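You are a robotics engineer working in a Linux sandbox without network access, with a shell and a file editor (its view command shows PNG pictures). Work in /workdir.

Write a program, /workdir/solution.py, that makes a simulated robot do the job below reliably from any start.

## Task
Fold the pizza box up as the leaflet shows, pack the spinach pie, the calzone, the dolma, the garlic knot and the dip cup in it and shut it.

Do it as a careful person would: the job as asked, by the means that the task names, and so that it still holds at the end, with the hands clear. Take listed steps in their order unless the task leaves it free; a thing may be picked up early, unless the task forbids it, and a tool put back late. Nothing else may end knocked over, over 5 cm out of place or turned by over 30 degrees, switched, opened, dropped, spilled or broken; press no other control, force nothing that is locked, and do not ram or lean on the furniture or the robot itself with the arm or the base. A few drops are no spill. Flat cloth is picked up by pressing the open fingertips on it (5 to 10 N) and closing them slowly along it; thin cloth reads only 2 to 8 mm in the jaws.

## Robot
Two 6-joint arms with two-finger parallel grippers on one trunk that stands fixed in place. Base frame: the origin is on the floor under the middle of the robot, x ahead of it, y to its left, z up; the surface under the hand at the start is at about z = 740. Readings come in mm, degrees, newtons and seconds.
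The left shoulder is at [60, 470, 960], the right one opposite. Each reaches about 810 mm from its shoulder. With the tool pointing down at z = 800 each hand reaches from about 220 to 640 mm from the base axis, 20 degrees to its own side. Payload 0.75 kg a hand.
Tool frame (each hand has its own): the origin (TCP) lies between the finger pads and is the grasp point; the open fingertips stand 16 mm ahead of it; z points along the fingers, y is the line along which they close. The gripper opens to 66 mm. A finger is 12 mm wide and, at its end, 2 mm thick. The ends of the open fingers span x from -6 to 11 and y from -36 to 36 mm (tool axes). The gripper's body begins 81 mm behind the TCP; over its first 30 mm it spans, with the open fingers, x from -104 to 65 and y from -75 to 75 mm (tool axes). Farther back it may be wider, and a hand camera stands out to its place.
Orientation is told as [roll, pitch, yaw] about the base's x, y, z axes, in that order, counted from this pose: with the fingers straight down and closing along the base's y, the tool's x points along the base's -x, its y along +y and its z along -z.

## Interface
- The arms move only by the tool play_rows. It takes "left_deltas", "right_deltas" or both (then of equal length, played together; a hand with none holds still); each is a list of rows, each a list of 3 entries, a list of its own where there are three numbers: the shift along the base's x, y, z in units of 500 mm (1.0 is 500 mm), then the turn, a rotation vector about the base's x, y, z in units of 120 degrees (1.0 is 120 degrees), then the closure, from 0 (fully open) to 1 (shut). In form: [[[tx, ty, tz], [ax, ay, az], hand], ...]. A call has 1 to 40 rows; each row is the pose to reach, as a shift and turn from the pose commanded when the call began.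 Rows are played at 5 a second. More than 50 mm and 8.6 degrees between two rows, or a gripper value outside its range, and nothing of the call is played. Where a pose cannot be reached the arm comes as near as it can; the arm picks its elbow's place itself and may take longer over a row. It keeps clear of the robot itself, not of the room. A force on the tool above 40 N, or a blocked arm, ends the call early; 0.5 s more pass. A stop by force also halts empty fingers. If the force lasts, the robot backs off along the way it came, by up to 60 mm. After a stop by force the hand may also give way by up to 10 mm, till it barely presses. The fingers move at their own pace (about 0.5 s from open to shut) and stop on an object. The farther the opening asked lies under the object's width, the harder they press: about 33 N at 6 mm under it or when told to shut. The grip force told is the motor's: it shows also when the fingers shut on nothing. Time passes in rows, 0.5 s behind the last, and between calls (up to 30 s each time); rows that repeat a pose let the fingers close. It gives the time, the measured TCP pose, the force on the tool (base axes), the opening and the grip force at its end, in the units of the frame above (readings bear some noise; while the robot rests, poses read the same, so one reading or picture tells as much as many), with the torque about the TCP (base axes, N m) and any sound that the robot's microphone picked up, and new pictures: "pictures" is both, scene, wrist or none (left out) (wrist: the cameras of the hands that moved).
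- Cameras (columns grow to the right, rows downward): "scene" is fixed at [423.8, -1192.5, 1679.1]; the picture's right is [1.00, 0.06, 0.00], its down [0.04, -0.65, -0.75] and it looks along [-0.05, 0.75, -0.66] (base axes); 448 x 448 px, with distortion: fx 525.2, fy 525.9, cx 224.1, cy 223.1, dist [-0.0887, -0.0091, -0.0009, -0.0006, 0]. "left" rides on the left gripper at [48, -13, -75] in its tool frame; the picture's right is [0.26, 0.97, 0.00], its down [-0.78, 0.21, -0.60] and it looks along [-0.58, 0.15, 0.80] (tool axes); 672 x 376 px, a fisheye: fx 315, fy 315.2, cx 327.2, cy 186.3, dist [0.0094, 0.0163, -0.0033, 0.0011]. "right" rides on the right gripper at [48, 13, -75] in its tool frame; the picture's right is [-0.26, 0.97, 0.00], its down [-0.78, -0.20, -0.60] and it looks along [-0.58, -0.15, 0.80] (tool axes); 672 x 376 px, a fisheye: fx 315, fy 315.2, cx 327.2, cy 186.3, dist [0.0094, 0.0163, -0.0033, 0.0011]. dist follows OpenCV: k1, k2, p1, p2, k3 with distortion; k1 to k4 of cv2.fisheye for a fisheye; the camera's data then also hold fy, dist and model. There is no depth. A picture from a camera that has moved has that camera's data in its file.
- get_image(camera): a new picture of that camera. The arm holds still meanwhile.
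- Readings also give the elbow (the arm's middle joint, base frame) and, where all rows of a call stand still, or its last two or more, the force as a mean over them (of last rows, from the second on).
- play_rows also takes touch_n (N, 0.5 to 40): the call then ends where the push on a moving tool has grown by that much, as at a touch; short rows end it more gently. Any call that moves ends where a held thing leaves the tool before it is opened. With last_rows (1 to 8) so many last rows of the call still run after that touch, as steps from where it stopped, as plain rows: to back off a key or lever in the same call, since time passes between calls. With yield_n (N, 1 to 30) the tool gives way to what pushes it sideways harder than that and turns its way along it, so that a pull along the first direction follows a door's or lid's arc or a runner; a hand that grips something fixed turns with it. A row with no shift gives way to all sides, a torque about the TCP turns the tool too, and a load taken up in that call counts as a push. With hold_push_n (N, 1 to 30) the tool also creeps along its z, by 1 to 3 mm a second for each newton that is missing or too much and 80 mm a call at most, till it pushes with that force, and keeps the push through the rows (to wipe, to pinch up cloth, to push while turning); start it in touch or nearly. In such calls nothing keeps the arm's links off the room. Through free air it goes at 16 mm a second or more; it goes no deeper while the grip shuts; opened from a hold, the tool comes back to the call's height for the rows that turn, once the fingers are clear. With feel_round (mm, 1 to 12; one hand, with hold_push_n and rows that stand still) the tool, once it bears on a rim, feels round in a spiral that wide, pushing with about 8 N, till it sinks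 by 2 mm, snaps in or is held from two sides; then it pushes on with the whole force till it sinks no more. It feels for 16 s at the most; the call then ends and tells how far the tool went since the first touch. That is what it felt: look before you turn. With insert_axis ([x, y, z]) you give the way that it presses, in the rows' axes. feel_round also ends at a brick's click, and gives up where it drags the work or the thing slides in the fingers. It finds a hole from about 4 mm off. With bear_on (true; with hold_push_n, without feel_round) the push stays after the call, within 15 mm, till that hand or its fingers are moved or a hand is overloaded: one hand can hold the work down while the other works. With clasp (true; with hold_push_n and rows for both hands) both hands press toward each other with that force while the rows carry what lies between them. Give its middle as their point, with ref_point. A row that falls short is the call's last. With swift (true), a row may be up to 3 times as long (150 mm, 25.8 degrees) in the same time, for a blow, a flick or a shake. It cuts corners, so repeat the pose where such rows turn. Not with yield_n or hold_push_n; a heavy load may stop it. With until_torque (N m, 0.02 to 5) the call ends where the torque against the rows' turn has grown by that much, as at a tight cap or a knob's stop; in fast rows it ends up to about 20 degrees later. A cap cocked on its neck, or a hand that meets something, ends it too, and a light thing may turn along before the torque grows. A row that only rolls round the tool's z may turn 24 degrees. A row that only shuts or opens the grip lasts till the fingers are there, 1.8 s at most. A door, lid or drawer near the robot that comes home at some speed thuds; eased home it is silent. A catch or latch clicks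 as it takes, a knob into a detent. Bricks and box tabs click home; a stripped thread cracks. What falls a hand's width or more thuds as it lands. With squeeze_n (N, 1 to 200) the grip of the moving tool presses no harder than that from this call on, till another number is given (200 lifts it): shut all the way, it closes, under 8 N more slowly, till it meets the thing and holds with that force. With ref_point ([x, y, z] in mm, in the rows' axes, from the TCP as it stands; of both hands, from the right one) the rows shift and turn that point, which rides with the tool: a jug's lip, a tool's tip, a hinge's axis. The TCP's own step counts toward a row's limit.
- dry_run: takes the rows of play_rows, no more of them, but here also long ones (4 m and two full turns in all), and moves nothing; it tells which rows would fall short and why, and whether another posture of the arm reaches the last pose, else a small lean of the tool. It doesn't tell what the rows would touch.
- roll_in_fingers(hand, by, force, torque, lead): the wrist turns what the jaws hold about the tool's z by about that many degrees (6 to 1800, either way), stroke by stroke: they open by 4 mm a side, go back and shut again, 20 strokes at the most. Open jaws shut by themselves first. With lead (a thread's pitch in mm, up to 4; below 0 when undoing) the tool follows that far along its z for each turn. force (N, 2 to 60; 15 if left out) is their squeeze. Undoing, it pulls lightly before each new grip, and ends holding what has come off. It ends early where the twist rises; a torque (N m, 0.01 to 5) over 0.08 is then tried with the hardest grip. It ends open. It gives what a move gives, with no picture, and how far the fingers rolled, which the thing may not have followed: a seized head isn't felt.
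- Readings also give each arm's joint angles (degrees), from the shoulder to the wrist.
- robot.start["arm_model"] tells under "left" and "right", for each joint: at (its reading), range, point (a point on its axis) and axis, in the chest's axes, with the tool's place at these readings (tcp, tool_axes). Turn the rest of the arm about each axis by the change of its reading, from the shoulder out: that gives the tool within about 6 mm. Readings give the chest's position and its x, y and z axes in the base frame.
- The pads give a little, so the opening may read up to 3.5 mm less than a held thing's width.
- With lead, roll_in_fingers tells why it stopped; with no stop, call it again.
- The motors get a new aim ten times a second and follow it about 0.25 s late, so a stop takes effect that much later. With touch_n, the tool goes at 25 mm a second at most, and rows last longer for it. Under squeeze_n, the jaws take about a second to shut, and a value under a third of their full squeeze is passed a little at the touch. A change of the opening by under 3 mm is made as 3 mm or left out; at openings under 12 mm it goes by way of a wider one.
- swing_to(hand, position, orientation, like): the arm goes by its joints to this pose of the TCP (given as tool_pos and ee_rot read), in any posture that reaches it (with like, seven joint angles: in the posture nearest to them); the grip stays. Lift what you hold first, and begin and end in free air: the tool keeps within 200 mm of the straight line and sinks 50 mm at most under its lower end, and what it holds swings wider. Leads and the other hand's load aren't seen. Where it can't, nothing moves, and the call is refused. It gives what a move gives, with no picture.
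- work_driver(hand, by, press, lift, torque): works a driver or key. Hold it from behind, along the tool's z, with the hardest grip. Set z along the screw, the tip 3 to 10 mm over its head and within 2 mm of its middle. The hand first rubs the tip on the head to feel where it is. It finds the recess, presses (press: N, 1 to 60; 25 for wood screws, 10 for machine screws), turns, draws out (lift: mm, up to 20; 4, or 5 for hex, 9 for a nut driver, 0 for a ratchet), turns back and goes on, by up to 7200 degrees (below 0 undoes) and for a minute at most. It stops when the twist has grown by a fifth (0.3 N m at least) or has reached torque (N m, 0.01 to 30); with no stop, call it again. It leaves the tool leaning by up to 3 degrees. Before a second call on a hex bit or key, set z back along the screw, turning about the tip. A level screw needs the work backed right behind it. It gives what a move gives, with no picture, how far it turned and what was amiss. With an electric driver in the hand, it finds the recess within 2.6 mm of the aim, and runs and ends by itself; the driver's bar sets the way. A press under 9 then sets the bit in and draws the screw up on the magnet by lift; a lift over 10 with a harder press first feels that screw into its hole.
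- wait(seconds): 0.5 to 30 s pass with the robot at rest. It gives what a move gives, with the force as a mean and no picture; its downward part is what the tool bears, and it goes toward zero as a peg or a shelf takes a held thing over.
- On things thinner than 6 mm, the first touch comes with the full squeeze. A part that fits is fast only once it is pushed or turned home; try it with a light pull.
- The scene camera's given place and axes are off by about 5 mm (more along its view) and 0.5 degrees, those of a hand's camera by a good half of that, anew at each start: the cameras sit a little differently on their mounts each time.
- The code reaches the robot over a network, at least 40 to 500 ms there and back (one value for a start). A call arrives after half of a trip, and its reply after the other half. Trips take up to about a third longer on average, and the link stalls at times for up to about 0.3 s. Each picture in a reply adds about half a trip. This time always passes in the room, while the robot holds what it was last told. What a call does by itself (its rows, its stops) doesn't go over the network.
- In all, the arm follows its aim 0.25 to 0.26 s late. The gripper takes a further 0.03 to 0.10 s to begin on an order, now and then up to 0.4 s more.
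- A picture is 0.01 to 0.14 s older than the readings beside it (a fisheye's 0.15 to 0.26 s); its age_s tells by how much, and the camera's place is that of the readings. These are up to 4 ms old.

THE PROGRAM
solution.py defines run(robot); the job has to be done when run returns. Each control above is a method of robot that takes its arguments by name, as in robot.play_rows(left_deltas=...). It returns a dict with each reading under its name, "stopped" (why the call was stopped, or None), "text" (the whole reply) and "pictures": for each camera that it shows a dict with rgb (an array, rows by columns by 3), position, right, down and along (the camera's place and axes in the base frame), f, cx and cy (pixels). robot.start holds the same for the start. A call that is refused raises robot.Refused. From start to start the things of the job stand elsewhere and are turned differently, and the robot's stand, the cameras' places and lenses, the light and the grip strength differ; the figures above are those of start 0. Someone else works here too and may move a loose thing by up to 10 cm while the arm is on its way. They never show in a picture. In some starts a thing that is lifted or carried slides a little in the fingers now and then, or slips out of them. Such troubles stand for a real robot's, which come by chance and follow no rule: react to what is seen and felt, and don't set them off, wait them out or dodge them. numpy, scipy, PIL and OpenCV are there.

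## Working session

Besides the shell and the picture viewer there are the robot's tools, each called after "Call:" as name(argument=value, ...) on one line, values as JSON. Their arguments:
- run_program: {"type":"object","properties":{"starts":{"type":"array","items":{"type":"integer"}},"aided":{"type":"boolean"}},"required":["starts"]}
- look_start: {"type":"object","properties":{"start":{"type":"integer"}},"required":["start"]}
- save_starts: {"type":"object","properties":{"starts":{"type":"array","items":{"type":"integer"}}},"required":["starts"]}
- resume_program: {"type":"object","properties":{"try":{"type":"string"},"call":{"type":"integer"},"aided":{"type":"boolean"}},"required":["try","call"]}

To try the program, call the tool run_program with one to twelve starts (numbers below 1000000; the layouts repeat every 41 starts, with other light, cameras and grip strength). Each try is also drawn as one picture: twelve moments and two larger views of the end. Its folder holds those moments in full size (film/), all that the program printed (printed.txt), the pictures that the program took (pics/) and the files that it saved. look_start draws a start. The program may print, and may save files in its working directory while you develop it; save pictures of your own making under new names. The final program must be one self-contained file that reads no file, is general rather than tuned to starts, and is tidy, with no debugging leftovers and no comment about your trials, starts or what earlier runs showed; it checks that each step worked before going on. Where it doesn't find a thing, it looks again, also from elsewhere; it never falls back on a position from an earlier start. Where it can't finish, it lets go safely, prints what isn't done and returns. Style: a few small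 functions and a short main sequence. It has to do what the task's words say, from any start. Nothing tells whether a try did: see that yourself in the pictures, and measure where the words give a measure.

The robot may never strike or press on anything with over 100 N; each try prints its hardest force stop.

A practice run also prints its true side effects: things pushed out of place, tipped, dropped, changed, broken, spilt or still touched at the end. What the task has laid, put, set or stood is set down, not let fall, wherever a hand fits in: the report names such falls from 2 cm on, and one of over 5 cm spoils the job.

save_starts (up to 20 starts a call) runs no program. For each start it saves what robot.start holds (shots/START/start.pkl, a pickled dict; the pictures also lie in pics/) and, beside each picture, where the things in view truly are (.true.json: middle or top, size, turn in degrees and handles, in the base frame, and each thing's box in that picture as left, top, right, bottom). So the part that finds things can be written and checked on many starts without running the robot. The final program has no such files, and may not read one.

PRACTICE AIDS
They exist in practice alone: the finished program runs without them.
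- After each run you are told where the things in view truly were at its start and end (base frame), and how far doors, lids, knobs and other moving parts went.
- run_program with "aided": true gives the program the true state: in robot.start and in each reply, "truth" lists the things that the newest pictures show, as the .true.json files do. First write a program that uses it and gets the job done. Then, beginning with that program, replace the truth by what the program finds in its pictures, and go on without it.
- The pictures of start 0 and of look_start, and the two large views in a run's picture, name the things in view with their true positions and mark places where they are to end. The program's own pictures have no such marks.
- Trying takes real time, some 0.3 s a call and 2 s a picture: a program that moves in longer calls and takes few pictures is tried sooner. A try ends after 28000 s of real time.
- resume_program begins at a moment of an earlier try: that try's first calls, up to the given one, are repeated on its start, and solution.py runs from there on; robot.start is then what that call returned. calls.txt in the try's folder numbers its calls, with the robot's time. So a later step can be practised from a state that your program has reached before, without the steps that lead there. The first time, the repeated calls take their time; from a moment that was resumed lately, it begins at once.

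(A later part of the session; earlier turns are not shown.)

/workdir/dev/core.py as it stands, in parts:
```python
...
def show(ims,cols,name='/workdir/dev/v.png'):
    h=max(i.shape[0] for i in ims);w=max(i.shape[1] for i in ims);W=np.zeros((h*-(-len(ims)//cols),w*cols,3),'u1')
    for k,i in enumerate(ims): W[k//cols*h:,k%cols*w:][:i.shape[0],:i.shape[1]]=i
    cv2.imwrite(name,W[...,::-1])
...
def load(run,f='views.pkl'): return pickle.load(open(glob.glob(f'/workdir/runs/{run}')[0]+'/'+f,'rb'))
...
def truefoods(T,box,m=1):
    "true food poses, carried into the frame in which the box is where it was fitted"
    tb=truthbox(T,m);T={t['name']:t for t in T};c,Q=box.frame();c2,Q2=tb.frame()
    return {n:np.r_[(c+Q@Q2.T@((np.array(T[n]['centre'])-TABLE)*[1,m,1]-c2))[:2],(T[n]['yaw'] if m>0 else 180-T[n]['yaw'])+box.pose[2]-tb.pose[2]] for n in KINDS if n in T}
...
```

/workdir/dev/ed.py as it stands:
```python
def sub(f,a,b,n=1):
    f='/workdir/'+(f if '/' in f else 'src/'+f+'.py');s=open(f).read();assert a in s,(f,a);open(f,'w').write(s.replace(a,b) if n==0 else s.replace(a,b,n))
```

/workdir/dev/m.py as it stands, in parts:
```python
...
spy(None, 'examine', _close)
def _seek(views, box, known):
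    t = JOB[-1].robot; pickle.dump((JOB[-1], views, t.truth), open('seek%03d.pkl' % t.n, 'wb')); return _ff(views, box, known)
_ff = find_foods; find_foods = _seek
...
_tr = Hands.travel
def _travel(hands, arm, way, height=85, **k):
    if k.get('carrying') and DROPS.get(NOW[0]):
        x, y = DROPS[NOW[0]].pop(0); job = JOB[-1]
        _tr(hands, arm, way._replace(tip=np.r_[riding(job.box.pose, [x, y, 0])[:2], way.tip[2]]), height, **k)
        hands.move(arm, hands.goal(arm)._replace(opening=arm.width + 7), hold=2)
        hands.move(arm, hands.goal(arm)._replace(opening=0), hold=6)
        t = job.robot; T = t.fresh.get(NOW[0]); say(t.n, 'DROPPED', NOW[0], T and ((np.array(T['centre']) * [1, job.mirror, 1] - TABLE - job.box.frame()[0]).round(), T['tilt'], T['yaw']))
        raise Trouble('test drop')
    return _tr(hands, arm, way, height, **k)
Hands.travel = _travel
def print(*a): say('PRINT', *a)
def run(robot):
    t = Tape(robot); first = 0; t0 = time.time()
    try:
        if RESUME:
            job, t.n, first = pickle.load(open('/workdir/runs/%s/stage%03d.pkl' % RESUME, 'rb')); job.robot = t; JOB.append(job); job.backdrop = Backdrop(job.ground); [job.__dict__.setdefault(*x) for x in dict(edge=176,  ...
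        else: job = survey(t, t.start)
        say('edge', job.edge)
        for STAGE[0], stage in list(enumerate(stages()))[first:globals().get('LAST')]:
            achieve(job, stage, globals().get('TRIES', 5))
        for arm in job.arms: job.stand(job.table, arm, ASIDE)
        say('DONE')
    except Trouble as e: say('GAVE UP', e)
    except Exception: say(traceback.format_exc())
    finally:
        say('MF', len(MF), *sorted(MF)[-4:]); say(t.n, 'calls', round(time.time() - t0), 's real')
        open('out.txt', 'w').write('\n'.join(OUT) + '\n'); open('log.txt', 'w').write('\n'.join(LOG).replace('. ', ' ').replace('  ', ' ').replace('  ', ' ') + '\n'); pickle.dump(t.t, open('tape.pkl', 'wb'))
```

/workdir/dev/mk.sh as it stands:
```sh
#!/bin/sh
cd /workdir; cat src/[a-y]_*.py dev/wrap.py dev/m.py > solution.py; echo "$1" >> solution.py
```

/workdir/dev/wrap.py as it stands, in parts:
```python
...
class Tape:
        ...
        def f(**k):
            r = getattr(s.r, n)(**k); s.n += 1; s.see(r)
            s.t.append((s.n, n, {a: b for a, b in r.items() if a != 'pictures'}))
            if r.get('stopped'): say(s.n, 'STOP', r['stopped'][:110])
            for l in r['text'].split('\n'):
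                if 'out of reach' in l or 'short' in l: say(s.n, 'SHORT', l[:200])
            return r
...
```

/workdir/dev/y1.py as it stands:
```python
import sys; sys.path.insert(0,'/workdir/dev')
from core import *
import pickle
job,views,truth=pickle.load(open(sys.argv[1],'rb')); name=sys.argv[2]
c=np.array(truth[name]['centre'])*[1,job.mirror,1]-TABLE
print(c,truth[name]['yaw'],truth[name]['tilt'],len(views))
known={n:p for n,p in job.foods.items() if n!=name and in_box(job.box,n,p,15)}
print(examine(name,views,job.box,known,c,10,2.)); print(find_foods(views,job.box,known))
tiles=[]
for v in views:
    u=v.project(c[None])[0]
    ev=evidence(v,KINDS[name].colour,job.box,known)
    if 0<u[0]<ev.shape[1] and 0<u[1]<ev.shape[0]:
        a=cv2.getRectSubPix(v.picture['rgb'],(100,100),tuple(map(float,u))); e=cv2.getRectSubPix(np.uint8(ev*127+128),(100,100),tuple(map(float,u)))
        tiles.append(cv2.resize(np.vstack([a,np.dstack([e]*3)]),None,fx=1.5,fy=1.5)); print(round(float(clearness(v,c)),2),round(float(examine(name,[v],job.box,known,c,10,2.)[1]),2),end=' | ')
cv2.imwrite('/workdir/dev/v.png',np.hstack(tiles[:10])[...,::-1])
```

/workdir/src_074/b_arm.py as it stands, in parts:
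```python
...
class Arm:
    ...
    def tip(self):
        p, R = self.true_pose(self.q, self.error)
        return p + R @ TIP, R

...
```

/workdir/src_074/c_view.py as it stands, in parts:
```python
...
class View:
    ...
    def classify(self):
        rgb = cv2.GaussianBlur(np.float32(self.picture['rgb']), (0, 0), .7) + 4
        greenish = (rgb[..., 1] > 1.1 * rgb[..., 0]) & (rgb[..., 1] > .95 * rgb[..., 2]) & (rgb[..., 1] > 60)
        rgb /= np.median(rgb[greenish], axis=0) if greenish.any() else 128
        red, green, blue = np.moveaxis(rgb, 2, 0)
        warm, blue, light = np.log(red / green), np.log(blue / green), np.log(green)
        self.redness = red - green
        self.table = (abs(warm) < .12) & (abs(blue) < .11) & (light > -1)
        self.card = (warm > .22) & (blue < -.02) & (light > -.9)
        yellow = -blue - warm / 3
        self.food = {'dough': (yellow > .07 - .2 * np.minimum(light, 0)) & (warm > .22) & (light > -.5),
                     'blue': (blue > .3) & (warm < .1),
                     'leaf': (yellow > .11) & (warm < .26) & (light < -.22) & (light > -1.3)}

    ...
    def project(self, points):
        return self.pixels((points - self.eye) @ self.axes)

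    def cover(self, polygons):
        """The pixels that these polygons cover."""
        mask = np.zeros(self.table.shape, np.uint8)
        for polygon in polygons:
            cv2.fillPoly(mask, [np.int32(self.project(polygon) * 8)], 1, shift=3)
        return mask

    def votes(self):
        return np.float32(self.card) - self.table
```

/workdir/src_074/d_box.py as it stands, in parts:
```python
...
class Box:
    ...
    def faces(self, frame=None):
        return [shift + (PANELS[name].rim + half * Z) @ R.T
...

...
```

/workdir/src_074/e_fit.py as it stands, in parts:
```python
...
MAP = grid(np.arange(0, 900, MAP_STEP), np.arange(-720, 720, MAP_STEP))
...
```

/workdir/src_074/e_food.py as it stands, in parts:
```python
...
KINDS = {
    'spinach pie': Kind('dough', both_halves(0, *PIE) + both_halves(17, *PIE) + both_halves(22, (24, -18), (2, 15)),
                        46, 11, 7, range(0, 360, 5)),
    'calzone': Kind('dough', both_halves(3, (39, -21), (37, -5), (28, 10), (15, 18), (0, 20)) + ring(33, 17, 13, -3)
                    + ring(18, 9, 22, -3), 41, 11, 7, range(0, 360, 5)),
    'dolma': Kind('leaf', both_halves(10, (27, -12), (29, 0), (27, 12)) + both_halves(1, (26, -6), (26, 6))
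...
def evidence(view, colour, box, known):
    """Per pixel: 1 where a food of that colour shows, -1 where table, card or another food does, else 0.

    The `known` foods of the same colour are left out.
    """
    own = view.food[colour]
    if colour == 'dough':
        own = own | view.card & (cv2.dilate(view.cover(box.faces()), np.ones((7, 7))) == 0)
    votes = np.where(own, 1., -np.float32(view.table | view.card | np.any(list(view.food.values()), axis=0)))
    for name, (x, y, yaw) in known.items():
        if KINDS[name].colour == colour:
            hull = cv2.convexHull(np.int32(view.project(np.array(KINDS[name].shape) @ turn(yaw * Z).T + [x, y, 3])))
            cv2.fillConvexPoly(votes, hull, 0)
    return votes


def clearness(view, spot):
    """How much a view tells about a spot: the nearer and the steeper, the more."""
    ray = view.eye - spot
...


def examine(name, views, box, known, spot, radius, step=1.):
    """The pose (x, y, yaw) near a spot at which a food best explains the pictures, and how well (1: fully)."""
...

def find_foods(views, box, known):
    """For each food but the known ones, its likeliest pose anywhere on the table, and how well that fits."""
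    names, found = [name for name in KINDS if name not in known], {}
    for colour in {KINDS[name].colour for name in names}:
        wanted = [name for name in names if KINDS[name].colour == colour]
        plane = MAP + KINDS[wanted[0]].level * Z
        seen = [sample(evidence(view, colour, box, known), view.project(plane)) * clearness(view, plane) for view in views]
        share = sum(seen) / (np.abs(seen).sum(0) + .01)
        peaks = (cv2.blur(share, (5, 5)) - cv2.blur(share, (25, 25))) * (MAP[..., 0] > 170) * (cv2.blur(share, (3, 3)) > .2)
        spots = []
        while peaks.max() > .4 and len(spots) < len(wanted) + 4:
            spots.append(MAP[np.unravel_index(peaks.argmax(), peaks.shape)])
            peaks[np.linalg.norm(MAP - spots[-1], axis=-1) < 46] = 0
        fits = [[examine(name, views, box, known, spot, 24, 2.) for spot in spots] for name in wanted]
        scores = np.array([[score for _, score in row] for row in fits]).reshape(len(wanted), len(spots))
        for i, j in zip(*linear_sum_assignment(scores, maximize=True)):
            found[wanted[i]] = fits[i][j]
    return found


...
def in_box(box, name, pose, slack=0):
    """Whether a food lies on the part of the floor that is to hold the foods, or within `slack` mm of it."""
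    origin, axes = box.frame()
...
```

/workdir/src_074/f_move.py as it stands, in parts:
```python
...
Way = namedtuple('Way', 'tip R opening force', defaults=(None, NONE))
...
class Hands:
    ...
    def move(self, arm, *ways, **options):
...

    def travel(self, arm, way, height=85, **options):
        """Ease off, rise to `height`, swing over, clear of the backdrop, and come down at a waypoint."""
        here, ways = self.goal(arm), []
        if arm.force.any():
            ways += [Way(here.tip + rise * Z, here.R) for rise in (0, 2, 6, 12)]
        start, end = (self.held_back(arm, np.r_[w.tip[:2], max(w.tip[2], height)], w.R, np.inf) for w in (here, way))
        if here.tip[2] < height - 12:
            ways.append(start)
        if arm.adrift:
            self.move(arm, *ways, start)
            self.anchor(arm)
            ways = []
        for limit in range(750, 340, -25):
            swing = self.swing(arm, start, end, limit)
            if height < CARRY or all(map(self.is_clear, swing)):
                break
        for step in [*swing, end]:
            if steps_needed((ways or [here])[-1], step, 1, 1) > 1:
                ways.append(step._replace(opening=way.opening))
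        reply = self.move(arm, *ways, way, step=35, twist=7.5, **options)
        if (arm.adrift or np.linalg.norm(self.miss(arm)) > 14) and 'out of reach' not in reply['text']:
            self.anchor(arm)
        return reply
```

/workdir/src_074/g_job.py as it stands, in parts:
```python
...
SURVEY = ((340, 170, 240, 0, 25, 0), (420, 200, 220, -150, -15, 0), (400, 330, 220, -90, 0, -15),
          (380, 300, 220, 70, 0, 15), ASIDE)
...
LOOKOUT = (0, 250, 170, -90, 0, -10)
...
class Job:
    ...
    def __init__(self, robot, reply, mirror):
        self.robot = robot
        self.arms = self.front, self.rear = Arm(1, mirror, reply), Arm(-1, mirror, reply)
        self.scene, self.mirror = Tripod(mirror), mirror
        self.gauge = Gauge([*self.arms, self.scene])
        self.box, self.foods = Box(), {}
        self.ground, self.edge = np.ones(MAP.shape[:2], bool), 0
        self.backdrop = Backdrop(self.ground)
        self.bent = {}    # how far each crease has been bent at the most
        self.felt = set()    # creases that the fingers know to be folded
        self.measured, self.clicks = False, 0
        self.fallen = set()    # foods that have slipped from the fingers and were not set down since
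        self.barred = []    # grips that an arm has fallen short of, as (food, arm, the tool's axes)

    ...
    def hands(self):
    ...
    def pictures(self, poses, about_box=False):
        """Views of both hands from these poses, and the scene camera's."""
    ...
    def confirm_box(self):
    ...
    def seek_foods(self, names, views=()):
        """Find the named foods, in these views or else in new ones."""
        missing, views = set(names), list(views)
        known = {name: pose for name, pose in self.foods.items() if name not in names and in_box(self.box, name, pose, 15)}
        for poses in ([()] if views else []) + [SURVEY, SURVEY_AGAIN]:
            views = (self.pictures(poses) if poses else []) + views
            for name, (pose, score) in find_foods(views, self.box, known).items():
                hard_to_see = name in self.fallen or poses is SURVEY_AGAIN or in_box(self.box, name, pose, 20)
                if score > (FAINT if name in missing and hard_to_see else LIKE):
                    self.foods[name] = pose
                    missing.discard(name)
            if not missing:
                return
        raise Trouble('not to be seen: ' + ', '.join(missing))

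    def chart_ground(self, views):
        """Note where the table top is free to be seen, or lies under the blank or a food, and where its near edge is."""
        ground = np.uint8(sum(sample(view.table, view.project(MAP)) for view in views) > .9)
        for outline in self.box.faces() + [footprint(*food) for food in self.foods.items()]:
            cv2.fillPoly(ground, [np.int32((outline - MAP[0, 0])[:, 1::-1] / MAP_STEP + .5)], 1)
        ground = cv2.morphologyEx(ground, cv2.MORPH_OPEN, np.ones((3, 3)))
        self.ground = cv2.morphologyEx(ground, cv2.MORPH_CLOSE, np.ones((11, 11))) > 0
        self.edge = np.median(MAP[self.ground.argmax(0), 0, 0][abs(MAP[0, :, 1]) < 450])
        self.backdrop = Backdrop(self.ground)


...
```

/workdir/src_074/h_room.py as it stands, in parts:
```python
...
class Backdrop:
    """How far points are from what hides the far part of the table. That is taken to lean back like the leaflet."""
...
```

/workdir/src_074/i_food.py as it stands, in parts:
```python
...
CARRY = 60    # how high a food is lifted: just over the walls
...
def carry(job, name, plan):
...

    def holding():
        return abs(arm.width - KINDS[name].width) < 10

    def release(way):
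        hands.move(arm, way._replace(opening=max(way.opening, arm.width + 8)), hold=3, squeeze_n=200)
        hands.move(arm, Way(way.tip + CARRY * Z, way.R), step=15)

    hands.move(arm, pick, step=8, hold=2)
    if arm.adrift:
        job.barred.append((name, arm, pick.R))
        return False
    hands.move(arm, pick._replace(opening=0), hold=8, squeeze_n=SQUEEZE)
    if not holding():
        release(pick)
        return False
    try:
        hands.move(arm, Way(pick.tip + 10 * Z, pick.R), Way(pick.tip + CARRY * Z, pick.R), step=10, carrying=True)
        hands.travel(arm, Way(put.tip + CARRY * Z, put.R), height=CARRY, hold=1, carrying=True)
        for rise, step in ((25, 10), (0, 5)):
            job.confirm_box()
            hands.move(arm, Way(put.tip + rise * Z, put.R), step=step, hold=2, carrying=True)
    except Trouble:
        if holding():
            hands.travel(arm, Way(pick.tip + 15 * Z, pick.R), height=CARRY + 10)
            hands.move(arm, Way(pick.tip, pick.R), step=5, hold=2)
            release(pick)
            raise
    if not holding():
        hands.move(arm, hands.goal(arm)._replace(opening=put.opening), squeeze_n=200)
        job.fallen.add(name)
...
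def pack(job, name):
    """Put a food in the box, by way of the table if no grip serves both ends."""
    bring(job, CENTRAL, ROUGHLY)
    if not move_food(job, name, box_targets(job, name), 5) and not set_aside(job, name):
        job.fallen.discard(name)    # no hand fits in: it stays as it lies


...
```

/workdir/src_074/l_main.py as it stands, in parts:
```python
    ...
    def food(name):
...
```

View /workdir/dev/v.png

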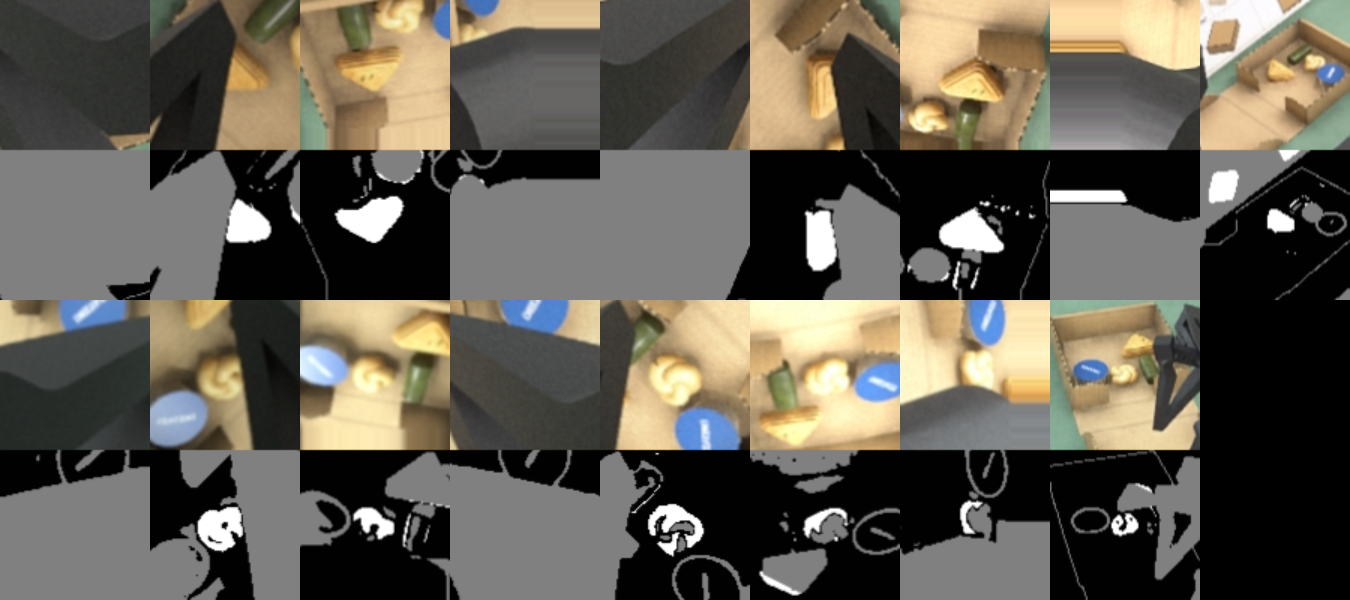

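```bash
cd /workdir/dev; python3 - <<'EOF'
from ed import sub
sub('e_food','''    The `known` foods of the same colour are left out.
''','''    What standing panels hide, and the `known` foods of the same colour, are left out.
''')
sub('e_food','''    for name, (x, y, yaw) in known.items():
        if KINDS''','''    votes[view.cover([np.maximum(face, [-np.inf, -np.inf, 15]) for face in box.faces() if face[:, 2].max() > 27]) > 0] = 0
    for name, (x, y, yaw) in known.items():
        if KINDS''')
sub('e_food','''def find_foods(views, box, known):
    """For each food but the known ones, its likeliest pose anywhere on the table, and how well that fits."""
    names, found = [name for name in KINDS if name not in known], {}
''','''def find_foods(views, box, known, ground):
    """For each food but the known ones, its likeliest pose anywhere on the table, and how well that fits."""
    names, found = [name for name in KINDS if name not in known], {}
    inland = cv2.erode(np.uint8(ground), np.ones((7, 7)))
''')
sub('e_food',"* (MAP[..., 0] > 170) *","* inland *")
sub('g_job',"self.ground, self.edge = np.ones(MAP.shape[:2], bool), 0","self.ground, self.edge = MAP[..., 0] > 158, 0")
sub('g_job','''            for name, (pose, score) in find_foods(views, self.box, known).items():''','''            if poses is SURVEY and self.felt:
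                views += self.pictures(INSIDE, about_box=True)
            for name, (pose, score) in find_foods(views, self.box, known, self.ground).items():''')
sub('g_job','''ASKEW = ''','''INSIDE = ((0, 60, 160, -90, 0, 35), LOOKOUT)
ASKEW = ''')
sub('dev/m.py','''def _seek(views, box, known):''','''def _seek(views, box, known, ground):''')
sub('dev/m.py','''return _ff(views, box, known)''','''return _ff(views, box, known, ground)''')
sub('dev/y1.py','find_foods(views,job.box,known)','find_foods(views,job.box,known,job.ground)')
EOF
cat > y4.py <<'EOF'
from core import *
ims=[]
for d in sorted(glob.glob('/workdir/runs/07[14]*'))[::2]+['/workdir/runs/070_start2']:
    job=pickle.load(open(d+'/stage017.pkl','rb'))[0]; im=np.dstack([np.uint8(job.ground)*200]*3)
    for p in job.foods.values(): cv2.circle(im,(int((p[1]+720)/4),int(p[0]/4)),25,(255,0,0),1)
    ims.append(im[::-1,::-1])
show(ims,4)
EOF
python3 y4.py; cd ..; sh dev/mk.sh "RESUME=('071_start27',406);DROPS={'dolma':[(50,-38)],'dip cup':[(-47,-32)],'garlic knot':[(9,-38)],'spinach pie':[(42,37)],'calzone':[(-35,38)]}"
```

```text
Traceback (most recent call last):
  File "/workdir/dev/y4.py", line 4, in <module>
    job=pickle.load(open(d+'/stage017.pkl','rb'))[0]; im=np.dstack([np.uint8(job.ground)*200]*3)
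                    ~~~~^^^^^^^^^^^^^^^^^^^^^^^^
FileNotFoundError: [Errno 2] No such file or directory: '/workdir/runs/070_start2/stage017.pkl'
```

View /workdir/dev/v.png

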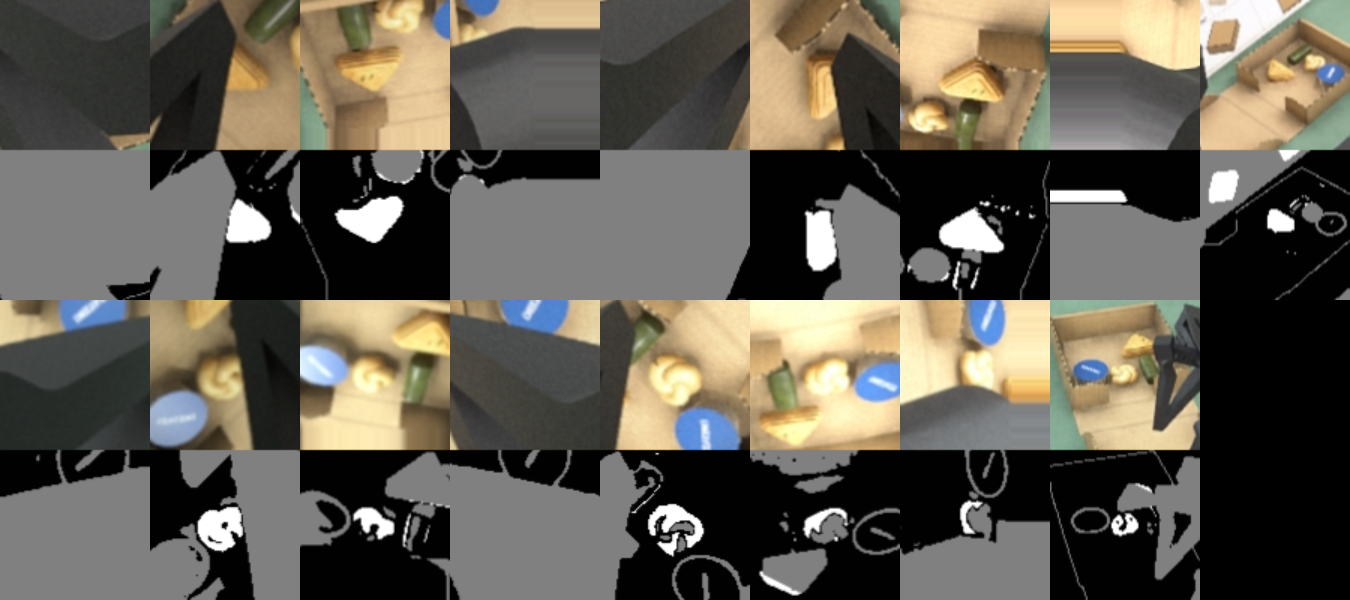

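Call:
resume_program(try="071_start27", call=406, aided=true)

```text
start 27: the program ran to its end; ended at 2477 s after 335 calls; force stops 0; side effects: side calzone was dropped, not set down; side dolma was dropped, not set down; side knot was dropped, not set down; spinach pie was let fall 5 cm into its place; calzone was let fall 5 cm into its place; dolma was let fall 6 cm into its place; picture: runs/077_start27/film.png
truly, at the start (base frame, mm): pizza box middle [314.0, 44.0, 741.0], turned -155.0 degrees; spinach pie middle [267.0, 295.0, 751.0], turned 10.0 degrees; pizza box inside top [315.0, 42.0, 743.0], turned -155.0 degrees; calzone middle [512.0, 81.0, 751.0], turned 38.0 degrees; dolma middle [256.0, -292.0, 750.0], turned 8.0 degrees; garlic knot middle [412.0, -382.0, 751.0], turned -8.0 degrees; dip cup middle [487.0, 334.0, 752.0], turned -73.0 degrees; pizza box right back ear middle [261.0, -115.0, 741.0], turned to 0.0 degrees (shut 90.0, open 0.0); pizza box right lid wing middle [321.0, -219.0, 741.0], turned to 0.0 degrees (shut 90.0, open 0.0); pizza box back wall middle [366.0, -66.0, 741.0], turned to -0.0 degrees (shut 90.0, open 0.0); pizza box lid middle [415.0, -171.0, 741.0], turned to 0.0 degrees (shut 90.0, open 0.0); pizza box right side middle [209.0, -6.0, 741.0], turned to 0.0 degrees (shut 90.0, open 0.0); pizza box left lid wing middle [513.0, -129.0, 741.0], turned to 0.0 degrees (shut 90.0, open 0.0); pizza box left back ear middle [471.0, -16.0, 741.0], turned to 0.0 degrees (shut 90.0, open 0.0); pizza box lid flap middle [463.0, -272.0, 741.0], turned to 0.0 degrees (shut 90.0, open 0.0); pizza box front wall middle [263.0, 154.0, 741.0], turned to -0.0 degrees (shut 90.0, open 0.0)
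truly, at the end (base frame, mm): pizza box middle [388.0, 26.0, 741.0], turned 180.0 degrees; spinach pie middle [428.0, 58.0, 754.0], turned 0.0 degrees; pizza box inside top [388.0, 24.0, 743.0], turned 180.0 degrees; calzone middle [354.0, 64.0, 754.0], turned -180.0 degrees; dolma middle [429.0, -16.0, 753.0], turned 89.0 degrees; garlic knot middle [389.0, -12.0, 754.0], turned -2.0 degrees; dip cup middle [339.0, -6.0, 755.0], turned -44.0 degrees; pizza box wall top middle [388.0, 120.0, 791.0], turned to 89.0 degrees (shut 90.0, open 0.0); pizza box lid flap middle [388.0, -310.0, 760.0], turned to 69.2 degrees (shut 90.0, open 0.0); pizza box front wall middle [388.0, 123.0, 766.0], turned to 89.4 degrees (shut 90.0, open 0.0); pizza box inner wall middle [388.0, 116.0, 767.0], turned to 90.2 degrees (shut 90.0, open 0.0); pizza box right front ear middle [326.0, 119.0, 766.0], turned to 89.6 degrees (shut 90.0, open 0.0); pizza box right lid wing middle [303.0, -214.0, 761.0], turned to 95.8 degrees (shut 90.0, open 0.0); pizza box left lid wing middle [472.0, -215.0, 761.0], turned to 98.5 degrees (shut 90.0, open 0.0); pizza box lid middle [388.0, -211.0, 742.0], turned to -0.0 degrees (shut 90.0, open 0.0); pizza box left side middle [480.0, 26.0, 766.0], turned to 90.3 degrees (shut 90.0, open 0.0)
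truly, parts that move: pizza box right back ear turns from 90 (shut) to 0 (open) degrees: 0 at the start, 0 to 93.9 on the way, 93.7 at the end; pizza box right lid wing turns from 90 (shut) to 0 (open) degrees: 0 at the start, 0 to 95.9 on the way, 95.8 at the end; pizza box back wall turns from 90 (shut) to 0 (open) degrees: -0 at the start, -0.1 to 0.5 on the way, 0 at the end; pizza box lid turns from 90 (shut) to 0 (open) degrees: 0 at the start, -0.6 to 0.1 on the way, -0 at the end; pizza box right side turns from 90 (shut) to 0 (open) degrees: 0 at the start, 0 to 89.9 on the way, 89.9 at the end; pizza box left lid wing turns from 90 (shut) to 0 (open) degrees: 0 at the start, 0 to 98.6 on the way, 98.5 at the end; pizza box left back ear turns from 90 (shut) to 0 (open) degrees: 0 at the start, 0 to 93.5 on the way, 93.2 at the end; pizza box lid flap turns from 90 (shut) to 0 (open) degrees: 0 at the start, 0 to 69.4 on the way, 69.2 at the end
```

```bash
cd /workdir; cat runs/077_start27/out.txt | cut -c1-150
```

```text
edge 176.0
406 == pack the dolma
421 fit 679 0.000 [404 37 -0.] [ 1 -2 0.2]
423 see dolma [ 340 -385 0.] 0.85 d=6 [ 2 -1.] 
424 see dolma [ 342 -385 0.] 0.87 d=1 [ 4 -1.] 
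430 DROPPED dolma (array([ 43., -41., 13.]), 0, -90.0)
431 CARRYFAIL dolma r cost 11 [448 -3 270.] w 31.9
451 seek ('dolm', 450, -11, 90)
454 fit 688 0.000 [404 37 -0.] [ 1.1 -1.9 0.2]
454 == pack the dolma
456 see dolma [450 -2 90.] 0.85 d=9 [3 2.] 
457 see dolma [449 -8 90.] 0.89 d=6 [ 2 -4.] 
468 carry dolma r cost 66 [ 336 -384 0.] w 31.9
469 see dolma [ 333 -384 0.] 0.87 d=3 [1 0.] 
471 see dolma [ 336 -385 0.] 0.89 d=3 [ 4 -1.] 
472 see dolma [ 336 -385 0.] 0.89 d=0 [ 4 -1.] 
482 carry dolma r cost 11 [448 -3 270.] w 31.9
483 see dolma [446 -6 90.] 0.88 d=4 [ 2 -2.] 
486 fit 680 0.000 [406 38 -0.] [ 1.3 -1.7 0.1] nfe=86/90
486 == pack the dip cup
502 fit 677 0.000 [391 25 0.] [ 1.7 -2 0.1] nfe=86/90
504 see dip c [405 449 0.] 0.89 d=1 [ 2 -2.] 
505 see dip c [405 450 0.] 0.89 d=0 [ 2 -1.] 
511 DROPPED dip cup (array([-51., -32., 15.]), 0, -74.0)
512 CARRYFAIL dip c l cost 1 [343 -7 0.] w 61.9
532 seek ('dip ', 341, -6, 0)
535 fit 688 0.000 [391 26 0.] [ 1.5 -1.4 -0.1]
535 == pack the dip cup
537 see dip c [342 -8 0.] 0.87 d=2 [ 2 -1.] 
538 see dip c [343 -7 0.] 0.84 d=1 [ 3 -0.] 
548 carry dip c r cost 50 [ 320 -384 90.] w 61.9
549 see dip c [ 320 -384 0.] 0.92 d=0 [2 0.] 
551 see dip c [ 320 -384 0.] 0.91 d=0 [ 2 -0.] 
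552 see dip c [ 320 -384 0.] 0.91 d=0 [ 3 -0.] 
562 carry dip c r cost 2 [343 -6 0.] w 61.6
563 see dip c [342 -6 0.] 0.86 d=1 [ 2 -1.] 
566 fit 677 0.000 [391 26 0.] [ 1.6 -1.4 0 ]
566 == pack the garlic knot
568 see garli [ 414 -382 0.] 0.82 d=1 [ 2 -0.] 
569 see garli [ 416 -382 0.] 0.81 d=1 [ 4 -0.] 
575 DROPPED garlic knot (array([ 6., -35., 14.]), 0, -36.0)
576 CARRYFAIL garli r cost 12 [394 -13 0.] w 49.0
596 seek ('garl', 398, -4, 0)
599 fit 685 0.000 [391 26 0.] [ 1.6 -1.4 0 ]
599 == pack the garlic knot
601 see garli [401 -10 0.] 0.72 d=6 [ 4 -1.] 
602 see garli [401 -10 0.] 0.75 d=0 [ 4 -1.] 
612 carry garli r cost 37 [ 400 -368 90.] w 49.0
613 see garli [ 399 -367 0.] 0.83 d=2 [2 0.] 
615 see garli [ 399 -367 0.] 0.83 d=1 [ 2 -0.] 
616 see garli [ 400 -368 0.] 0.83 d=1 [ 3 -1.] 
626 carry garli r cost 12 [394 -13 0.] w 49.0
627 see garli [392 -14 0.] 0.74 d=2 [ 3 -1.] 
630 fit 692 0.000 [390 23 0.] [ 1.3 -1.7 0.2] nfe=86/90
630 == pack the spinach pie
632 see spina [326 466 0.] 0.89 d=0 [ 2 -1.] 
633 see spina [326 466 0.] 0.92 d=0 [ 2 -1.] 
639 DROPPED spinach pie (array([37., 38., 14.]), 0, 0.0)
640 CARRYFAIL spina l cost 3 [432 56 0.] w 54.3
660 seek ('spin', 427, 57, 0)
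663 fit 695 0.000 [390 23 0.] [ 1.3 -1.6 0.2]
663 == pack the spinach pie
665 see spina [429 60 0.] 0.89 d=4 [ 2 -1.] 
666 see spina [430 61 0.] 0.90 d=1 [3 0.] 
676 carry spina l cost 71 [400 464 0.] w 54.0
677 see spina [400 466 0.] 0.92 d=2 [2 0.] 
679 see spina [400 466 0.] 0.89 d=0 [ 2 -0.] 
680 see spina [402 466 0.] 0.89 d=1 [ 4 -0.] 
690 carry spina l cost 3 [432 57 0.] w 53.6
691 see spina [431 57 0.] 0.89 d=1 [ 3 -1.] 
694 fit 690 0.000 [390 25 0.] [ 1.3 -1.4 0.1] nfe=86/90
694 == pack the calzone
696 see calzo [498 467 0.] 0.90 d=1 [4 0.] 
697 see calzo [498 467 0.] 0.87 d=0 [4 0.] 
704 DROPPED calzone (array([-36., 39., 14.]), 0, -180.0)
705 CARRYFAIL calzo l cost 5 [358 59 180.] w 49.4
726 seek ('calz', 158, 174, 85)
729 fit 691 0.000 [390 24 0.] [ 1.6 -1.6 0.1]
729 == pack the calzone
732 fit 689 0.000 [390 25 0.] [ 1.7 -1.4 0.1]
732 == pack the calzone
735 fit 689 0.000 [390 25 0.] [ 1.6 -1.5 0.1]
735 == pack the calzone
738 fit 692 0.000 [390 25 0.] [ 1.8 -1.6 0.1] nfe=86/90
738 == pack the calzone
741 fit 687 0.000 [390 24 0.] [ 1.5 -1.7 0.1] nfe=85/90
GAVE UP could not pack the calzone in 5 tries
MF 24 0.0 0.0 0.0 0.0
741 calls 502 s real
```

```bash
cd /workdir; ls runs/077_start27/seek*; python3 dev/y1.py runs/077_start27/seek726.pkl 'calzone'; cp dev/v.png dev/v2.png; cat > dev/y5.py <<'EOF'
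from core import *
job,views,truth=pickle.load(open('/workdir/runs/077_start27/seek726.pkl','rb'))
c=np.array([158,174,11.]);tiles=[]
for v in views:
    u=v.project(c[None])[0]; ev=evidence(v,'dough',job.box,{})
    if 0<u[0]<ev.shape[1] and 0<u[1]<ev.shape[0]:
        a=cv2.getRectSubPix(v.picture['rgb'],(100,100),tuple(map(float,u))); e=cv2.getRectSubPix(np.uint8(ev*127+128),(100,100),tuple(map(float,u)))
        tiles.append(cv2.resize(np.vstack([a,np.dstack([e]*3)]),None,fx=1.5,fy=1.5))
show([cv2.imread('/workdir/dev/v2.png')[...,::-1],np.hstack(tiles[:10]),np.dstack([np.uint8(job.ground)*200]*3)[::-1,::-1]],1)
EOF
cd dev; python3 y5.py
```

```text
runs/077_start27/seek451.pkl
runs/077_start27/seek532.pkl
runs/077_start27/seek596.pkl
runs/077_start27/seek660.pkl
runs/077_start27/seek726.pkl
[354.  64.  14.] -180.0 0 16
(array([357.,  55., 185.]), np.float64(0.5950260541414927))
{'calzone': (array([158.6, 174.9,  85. ]), np.float64(0.6644674142644571))}
0.32 0.49 | 0.23 0.67 | 0.12 0.68 | 0.09 0.7 | 0.17 0.8 | 0.11 0.81 | 0.05 0.81 | 0.0 0.88 | 0.32 0.59 | 0.12 0.8 | 0.05 0.79 | 0.0 0.89 | 
```

View /workdir/dev/v.png

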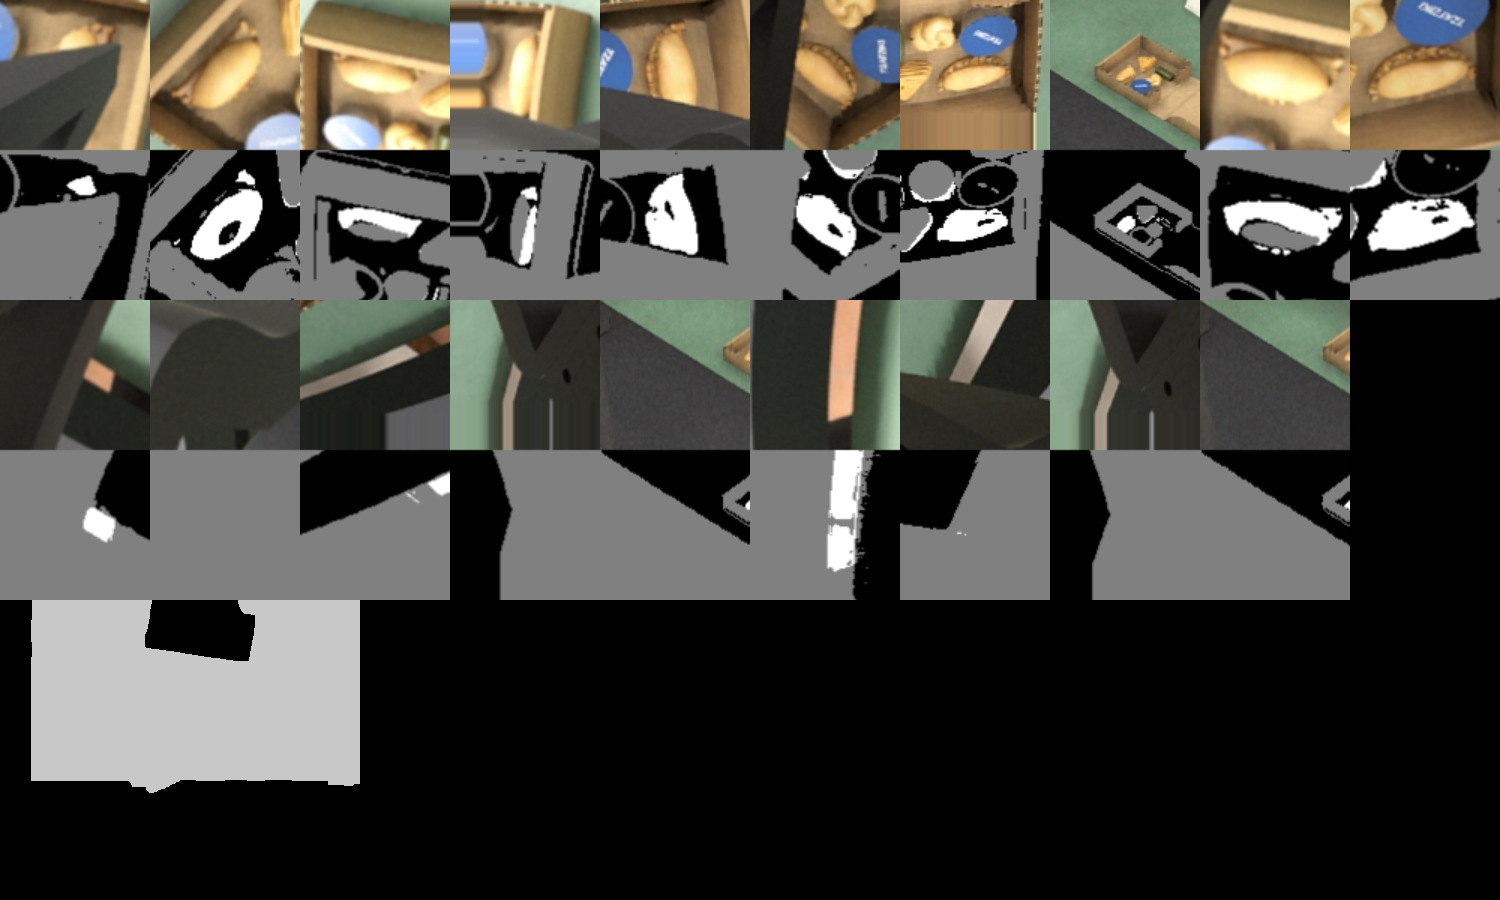

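```bash
cd /workdir/dev; python3 - <<'EOF'
from ed import sub
sub('c_view','''        greenish = (''','''        self.glare = rgb[..., 0] > 250
        greenish = (''')
sub('e_food','''    votes = np.where(own, 1., -np.float32(view.table | view.card | np.any(list(view.food.values()), axis=0)))
''','''    other = (view.table | view.card | np.any(list(view.food.values()), axis=0)) & ~view.glare
    votes = np.where(own, 1., -np.float32(other))
''')
sub('g_job','''        self.ground = cv2.morphologyEx(ground, cv2.MORPH_CLOSE, np.ones((11, 11))) > 0
        self.edge = np.median(MAP[self.ground.argmax(0), 0, 0][abs(MAP[0, :, 1]) < 450])
''','''        ground = cv2.morphologyEx(ground, cv2.MORPH_CLOSE, np.ones((11, 11))) > 0
        self.edge = np.median(MAP[ground.argmax(0), 0, 0][abs(MAP[0, :, 1]) < 450])
        self.ground = ground & (MAP[..., 0] >= self.edge)
''')
sub('i_food','''        job.fallen.discard(name)    # no hand fits in: it stays as it lies
''','''        job.fallen.discard(name)    # if it is in the box and no hand fits in, it stays as it lies
        job.seek_foods([name])
''')
sub('i_food','''    hands.move(arm, pick, step=8, hold=2)
    if arm.adrift:''','''    job.confirm_box()
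    hands.move(arm, pick, step=8, hold=2)
    if arm.adrift:''')
sub('i_food','''        hands.travel(arm, Way(put.tip + CARRY * Z, put.R), height=CARRY, hold=1, carrying=True)
        for rise, step in ((25, 10), (0, 5)):
            job.confirm_box()
            hands.move(arm, Way(put.tip + rise * Z, put.R), step=step, hold=2, carrying=True)
''','''        hands.travel(arm, *[Way(put.tip + rise * Z, put.R) for rise in (CARRY, CARRY, 48, 36, 25)], height=CARRY, carrying=True)
        job.confirm_box()
        hands.move(arm, Way(put.tip, put.R), step=5, hold=2, carrying=True)
''')
sub('f_move','''    def travel(self, arm, way, height=85, **options):
        """Ease off, rise to `height`, swing over, clear of the backdrop, and come down at a waypoint."""''','''    def travel(self, arm, way, *onward, height=85, **options):
        """Ease off, rise to `height`, swing over, clear of the backdrop, come down at a waypoint and go on from there."""''')
sub('f_move','reply = self.move(arm, *ways, way, step=35','reply = self.move(arm, *ways, way, *onward, step=35')
sub('dev/m.py','def _travel(hands, arm, way, height=85, **k):','def _travel(hands, arm, way, *on, height=85, **k):')
sub('dev/m.py','way.tip[2]]), height, **k)','way.tip[2]]), height=height, **k)')
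sub('dev/m.py','return _tr(hands, arm, way, height, **k)','return _tr(hands, arm, way, *on, height=height, **k)')
sub('dev/m.py','job.backdrop = Backdrop(job.ground); [job.__dict__.setdefault(*x) for x in dict(edge=176, clicks=0, fallen=set(), barred=[]).items()]','job.backdrop = Backdrop(job.ground); job.ground &= MAP[..., 0] >= job.edge')
EOF
grep -n "travel(" ../src/*.py | cut -c1-170
cat > y3.py <<'EOF'
from core import *
from multiprocessing import Pool
def one(f):
    job,views,truth=pickle.load(open(f,'rb')); out=[]
    if job.box.angle['front wall']<45: return out
    inside={n:p for n,p in job.foods.items() if in_box(job.box,n,p,15)}
    T=truefoods(truth.values(),job.box,job.mirror)
    for name in [n for n in T if in_box(job.box,n,T[n],15)]:
        F=find_foods(views,job.box,{n:p for n,p in inside.items() if n!=name},job.ground&(MAP[...,0]>=job.edge))
        out.append('%s %.2f/%.0f'%(name[:3],F[name][1],np.linalg.norm(F[name][0][:2]-T[name][:2])) if name in F else name[:3]+' -')
    return [f[14:]]+out
if __name__=='__main__':
    for o in Pool(2).map(one,sum([sorted(glob.glob('/workdir/runs/'+g)) for g in sys.argv[1:]],[])): print(*o) if o else 0
EOF
time python3 y3.py '07[14]*/seek[45]*.pkl' '077*/seek*.pkl'
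```

```text
../src/f_move.py:147:    def travel(self, arm, way, *onward, height=85, **options):
../src/g_job.py:49:        return hands.travel(arm, way._replace(opening=OPEN), height=self.box.height() + 36, **options)
../src/i_food.py:80:    view = View(job.table.travel(arm, way, height=CARRY + 10, hold=2, pictures='wrist')['pictures'][arm.name], arm)
../src/i_food.py:133:        hands.travel(arm, *[Way(put.tip + rise * Z, put.R) for rise in (CARRY, CARRY, 48, 36, 25)], height=CARRY, carrying=True)
../src/i_food.py:138:            hands.travel(arm, Way(pick.tip + 15 * Z, pick.R), height=CARRY + 10)
../src/j_fold.py:19:    hands.travel(arm, Way(high, hands.leaned(arm, high, way.R), way.opening))
../src/j_fold.py:160:        self.hands.travel(self.worker, self.way(self.length + 6, 20, R, opening), height=height)
../src/j_fold.py:194:        self.hands.travel(self.worker, self.way(self.length + 6, r * cos_sin(angle)[1] - 5, self.axes(11, 12), 0))
../src/j_fold.py:241:    hands.travel(arm, way(start, 53, 35))
../src/j_fold.py:327:            hands.travel(job.front, Way([0, 215, 40], hand(0, 0, 32), 0))
../src/k_shut.py:26:    hands.travel(arm, start._replace(tip=start.tip - 45 * start.R[:, 2]))
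../src/k_shut.py:38:    hands.travel(arm, Way([0, -375, 60], R, 0), height=150)
071_start20/seek511.pkl spi 0.78/4 dol 0.64/6 gar 0.61/5 dip 0.76/3
071_start26/seek488.pkl spi 0.79/5 dol 0.69/3 gar 0.79/7 dip 0.79/3
071_start27/seek513.pkl spi 0.80/5 dol 0.58/7 gar 0.64/6 dip 0.84/2
071_start30/seek437.pkl dol 0.68/6
071_start6/seek478.pkl spi 0.67/7 dol 0.78/3 gar 0.70/6 dip 0.80/2
074_start33/seek429.pkl dol 0.57/5 dip 0.84/1
074_start39/seek513.pkl spi 0.79/4 dol 0.59/3 gar 0.62/8 dip 0.81/4
077_start27/seek451.pkl dol 0.67/6
077_start27/seek532.pkl dol 0.69/3 dip 0.83/3
077_start27/seek596.pkl dol 0.75/3 gar 0.78/6 dip 0.86/3
077_start27/seek660.pkl spi 0.69/3 dol 0.74/3 gar 0.66/7 dip 0.86/3
077_start27/seek726.pkl spi 0.65/3 cal 0.65/826 dol 0.77/5 gar 0.70/6 dip 0.83/3
real	2m36.218s
user	4m47.388s
sys	0m0.926s
```

```bash
cd /workdir/dev; cat > y5.py <<'EOF'
from core import *
job,views,truth=pickle.load(open('/workdir/runs/077_start27/seek726.pkl','rb'))
known={n:p for n,p in job.foods.items() if n!='calzone'}
F=find_foods(views,job.box,known,job.ground&(MAP[...,0]>=job.edge)); print(F); rows=[]
for c in (np.r_[F['calzone'][0][:2],11],np.array([356,62,11.])):
  tiles=[]; print(examine('calzone',views,job.box,known,c,10,2.))
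  for v in views:
    u=v.project(c[None])[0]; ev=evidence(v,'dough',job.box,known)
    if 0<u[0]<ev.shape[1] and 0<u[1]<ev.shape[0]:
        a=cv2.getRectSubPix(v.picture['rgb'],(100,100),tuple(map(float,u))); e=cv2.getRectSubPix(np.uint8(ev*127+128),(100,100),tuple(map(float,u)))
        tiles.append(np.vstack([a,np.dstack([e]*3)])); print(round(float(clearness(v,c)),3),np.round(examine('calzone',[v],job.box,known,c,10,2.)[0]),end=' | ')
  rows.append(np.hstack(tiles[:12])); print()
show(rows,1)
EOF
python3 y5.py
```

```text
{'calzone': (array([ 632., -716.,  180.]), np.float64(0.6456440445909546))}
(array([ 631., -716.,  180.]), np.float64(0.622948107674192))
0.004 [ 632. -716.    0.] | 0.017 [ 622. -706.  285.] | 0.031 [ 639. -716.  180.] | 0.05 [ 633. -716.  180.] | 0.004 [ 625. -724.  185.] | 0.003 [ 631. -714.  220.] | 0.004 [ 624. -724.  185.] | 
(array([358.,  55., 190.]), np.float64(0.649467724640789))
0.312 [362.  66. 350.] | 0.227 [358.  55. 195.] | 0.12 [354.  60. 180.] | 0.085 [356.  70. 120.] | 0.175 [357.  65. 180.] | 0.109 [356.  68. 185.] | 0.054 [357.  70. 180.] | 0.004 [363.  66. 190.] | 0.312 [359.  55. 195.] | 0.127 [358.  69. 185.] | 0.054 [357.  69. 185.] | 0.004 [362.  66. 185.] | 
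```

View /workdir/dev/v.png

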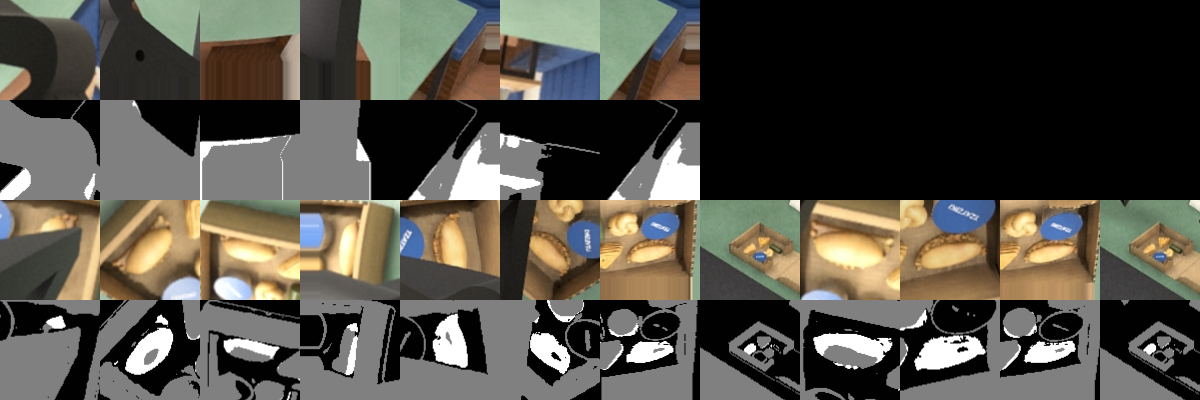

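```bash
cd /workdir/dev; python3 - <<'EOF'
from ed import sub
sub('e_food',"np.ones((7, 7)))\n    for colour","np.ones((7, 7)), borderValue=0)\n    for colour")
EOF
python3 y5.py | head -1; cd ..;  sh dev/mk.sh "RESUME=('071_start27',406);DROPS={'garlic knot':[(30,-70)],'spinach pie':[(40,0)],'calzone':[(-35,38)]}"
```

```text
{'calzone': (array([ 632., -716.,  180.]), np.float64(0.6456440445909546))}
```

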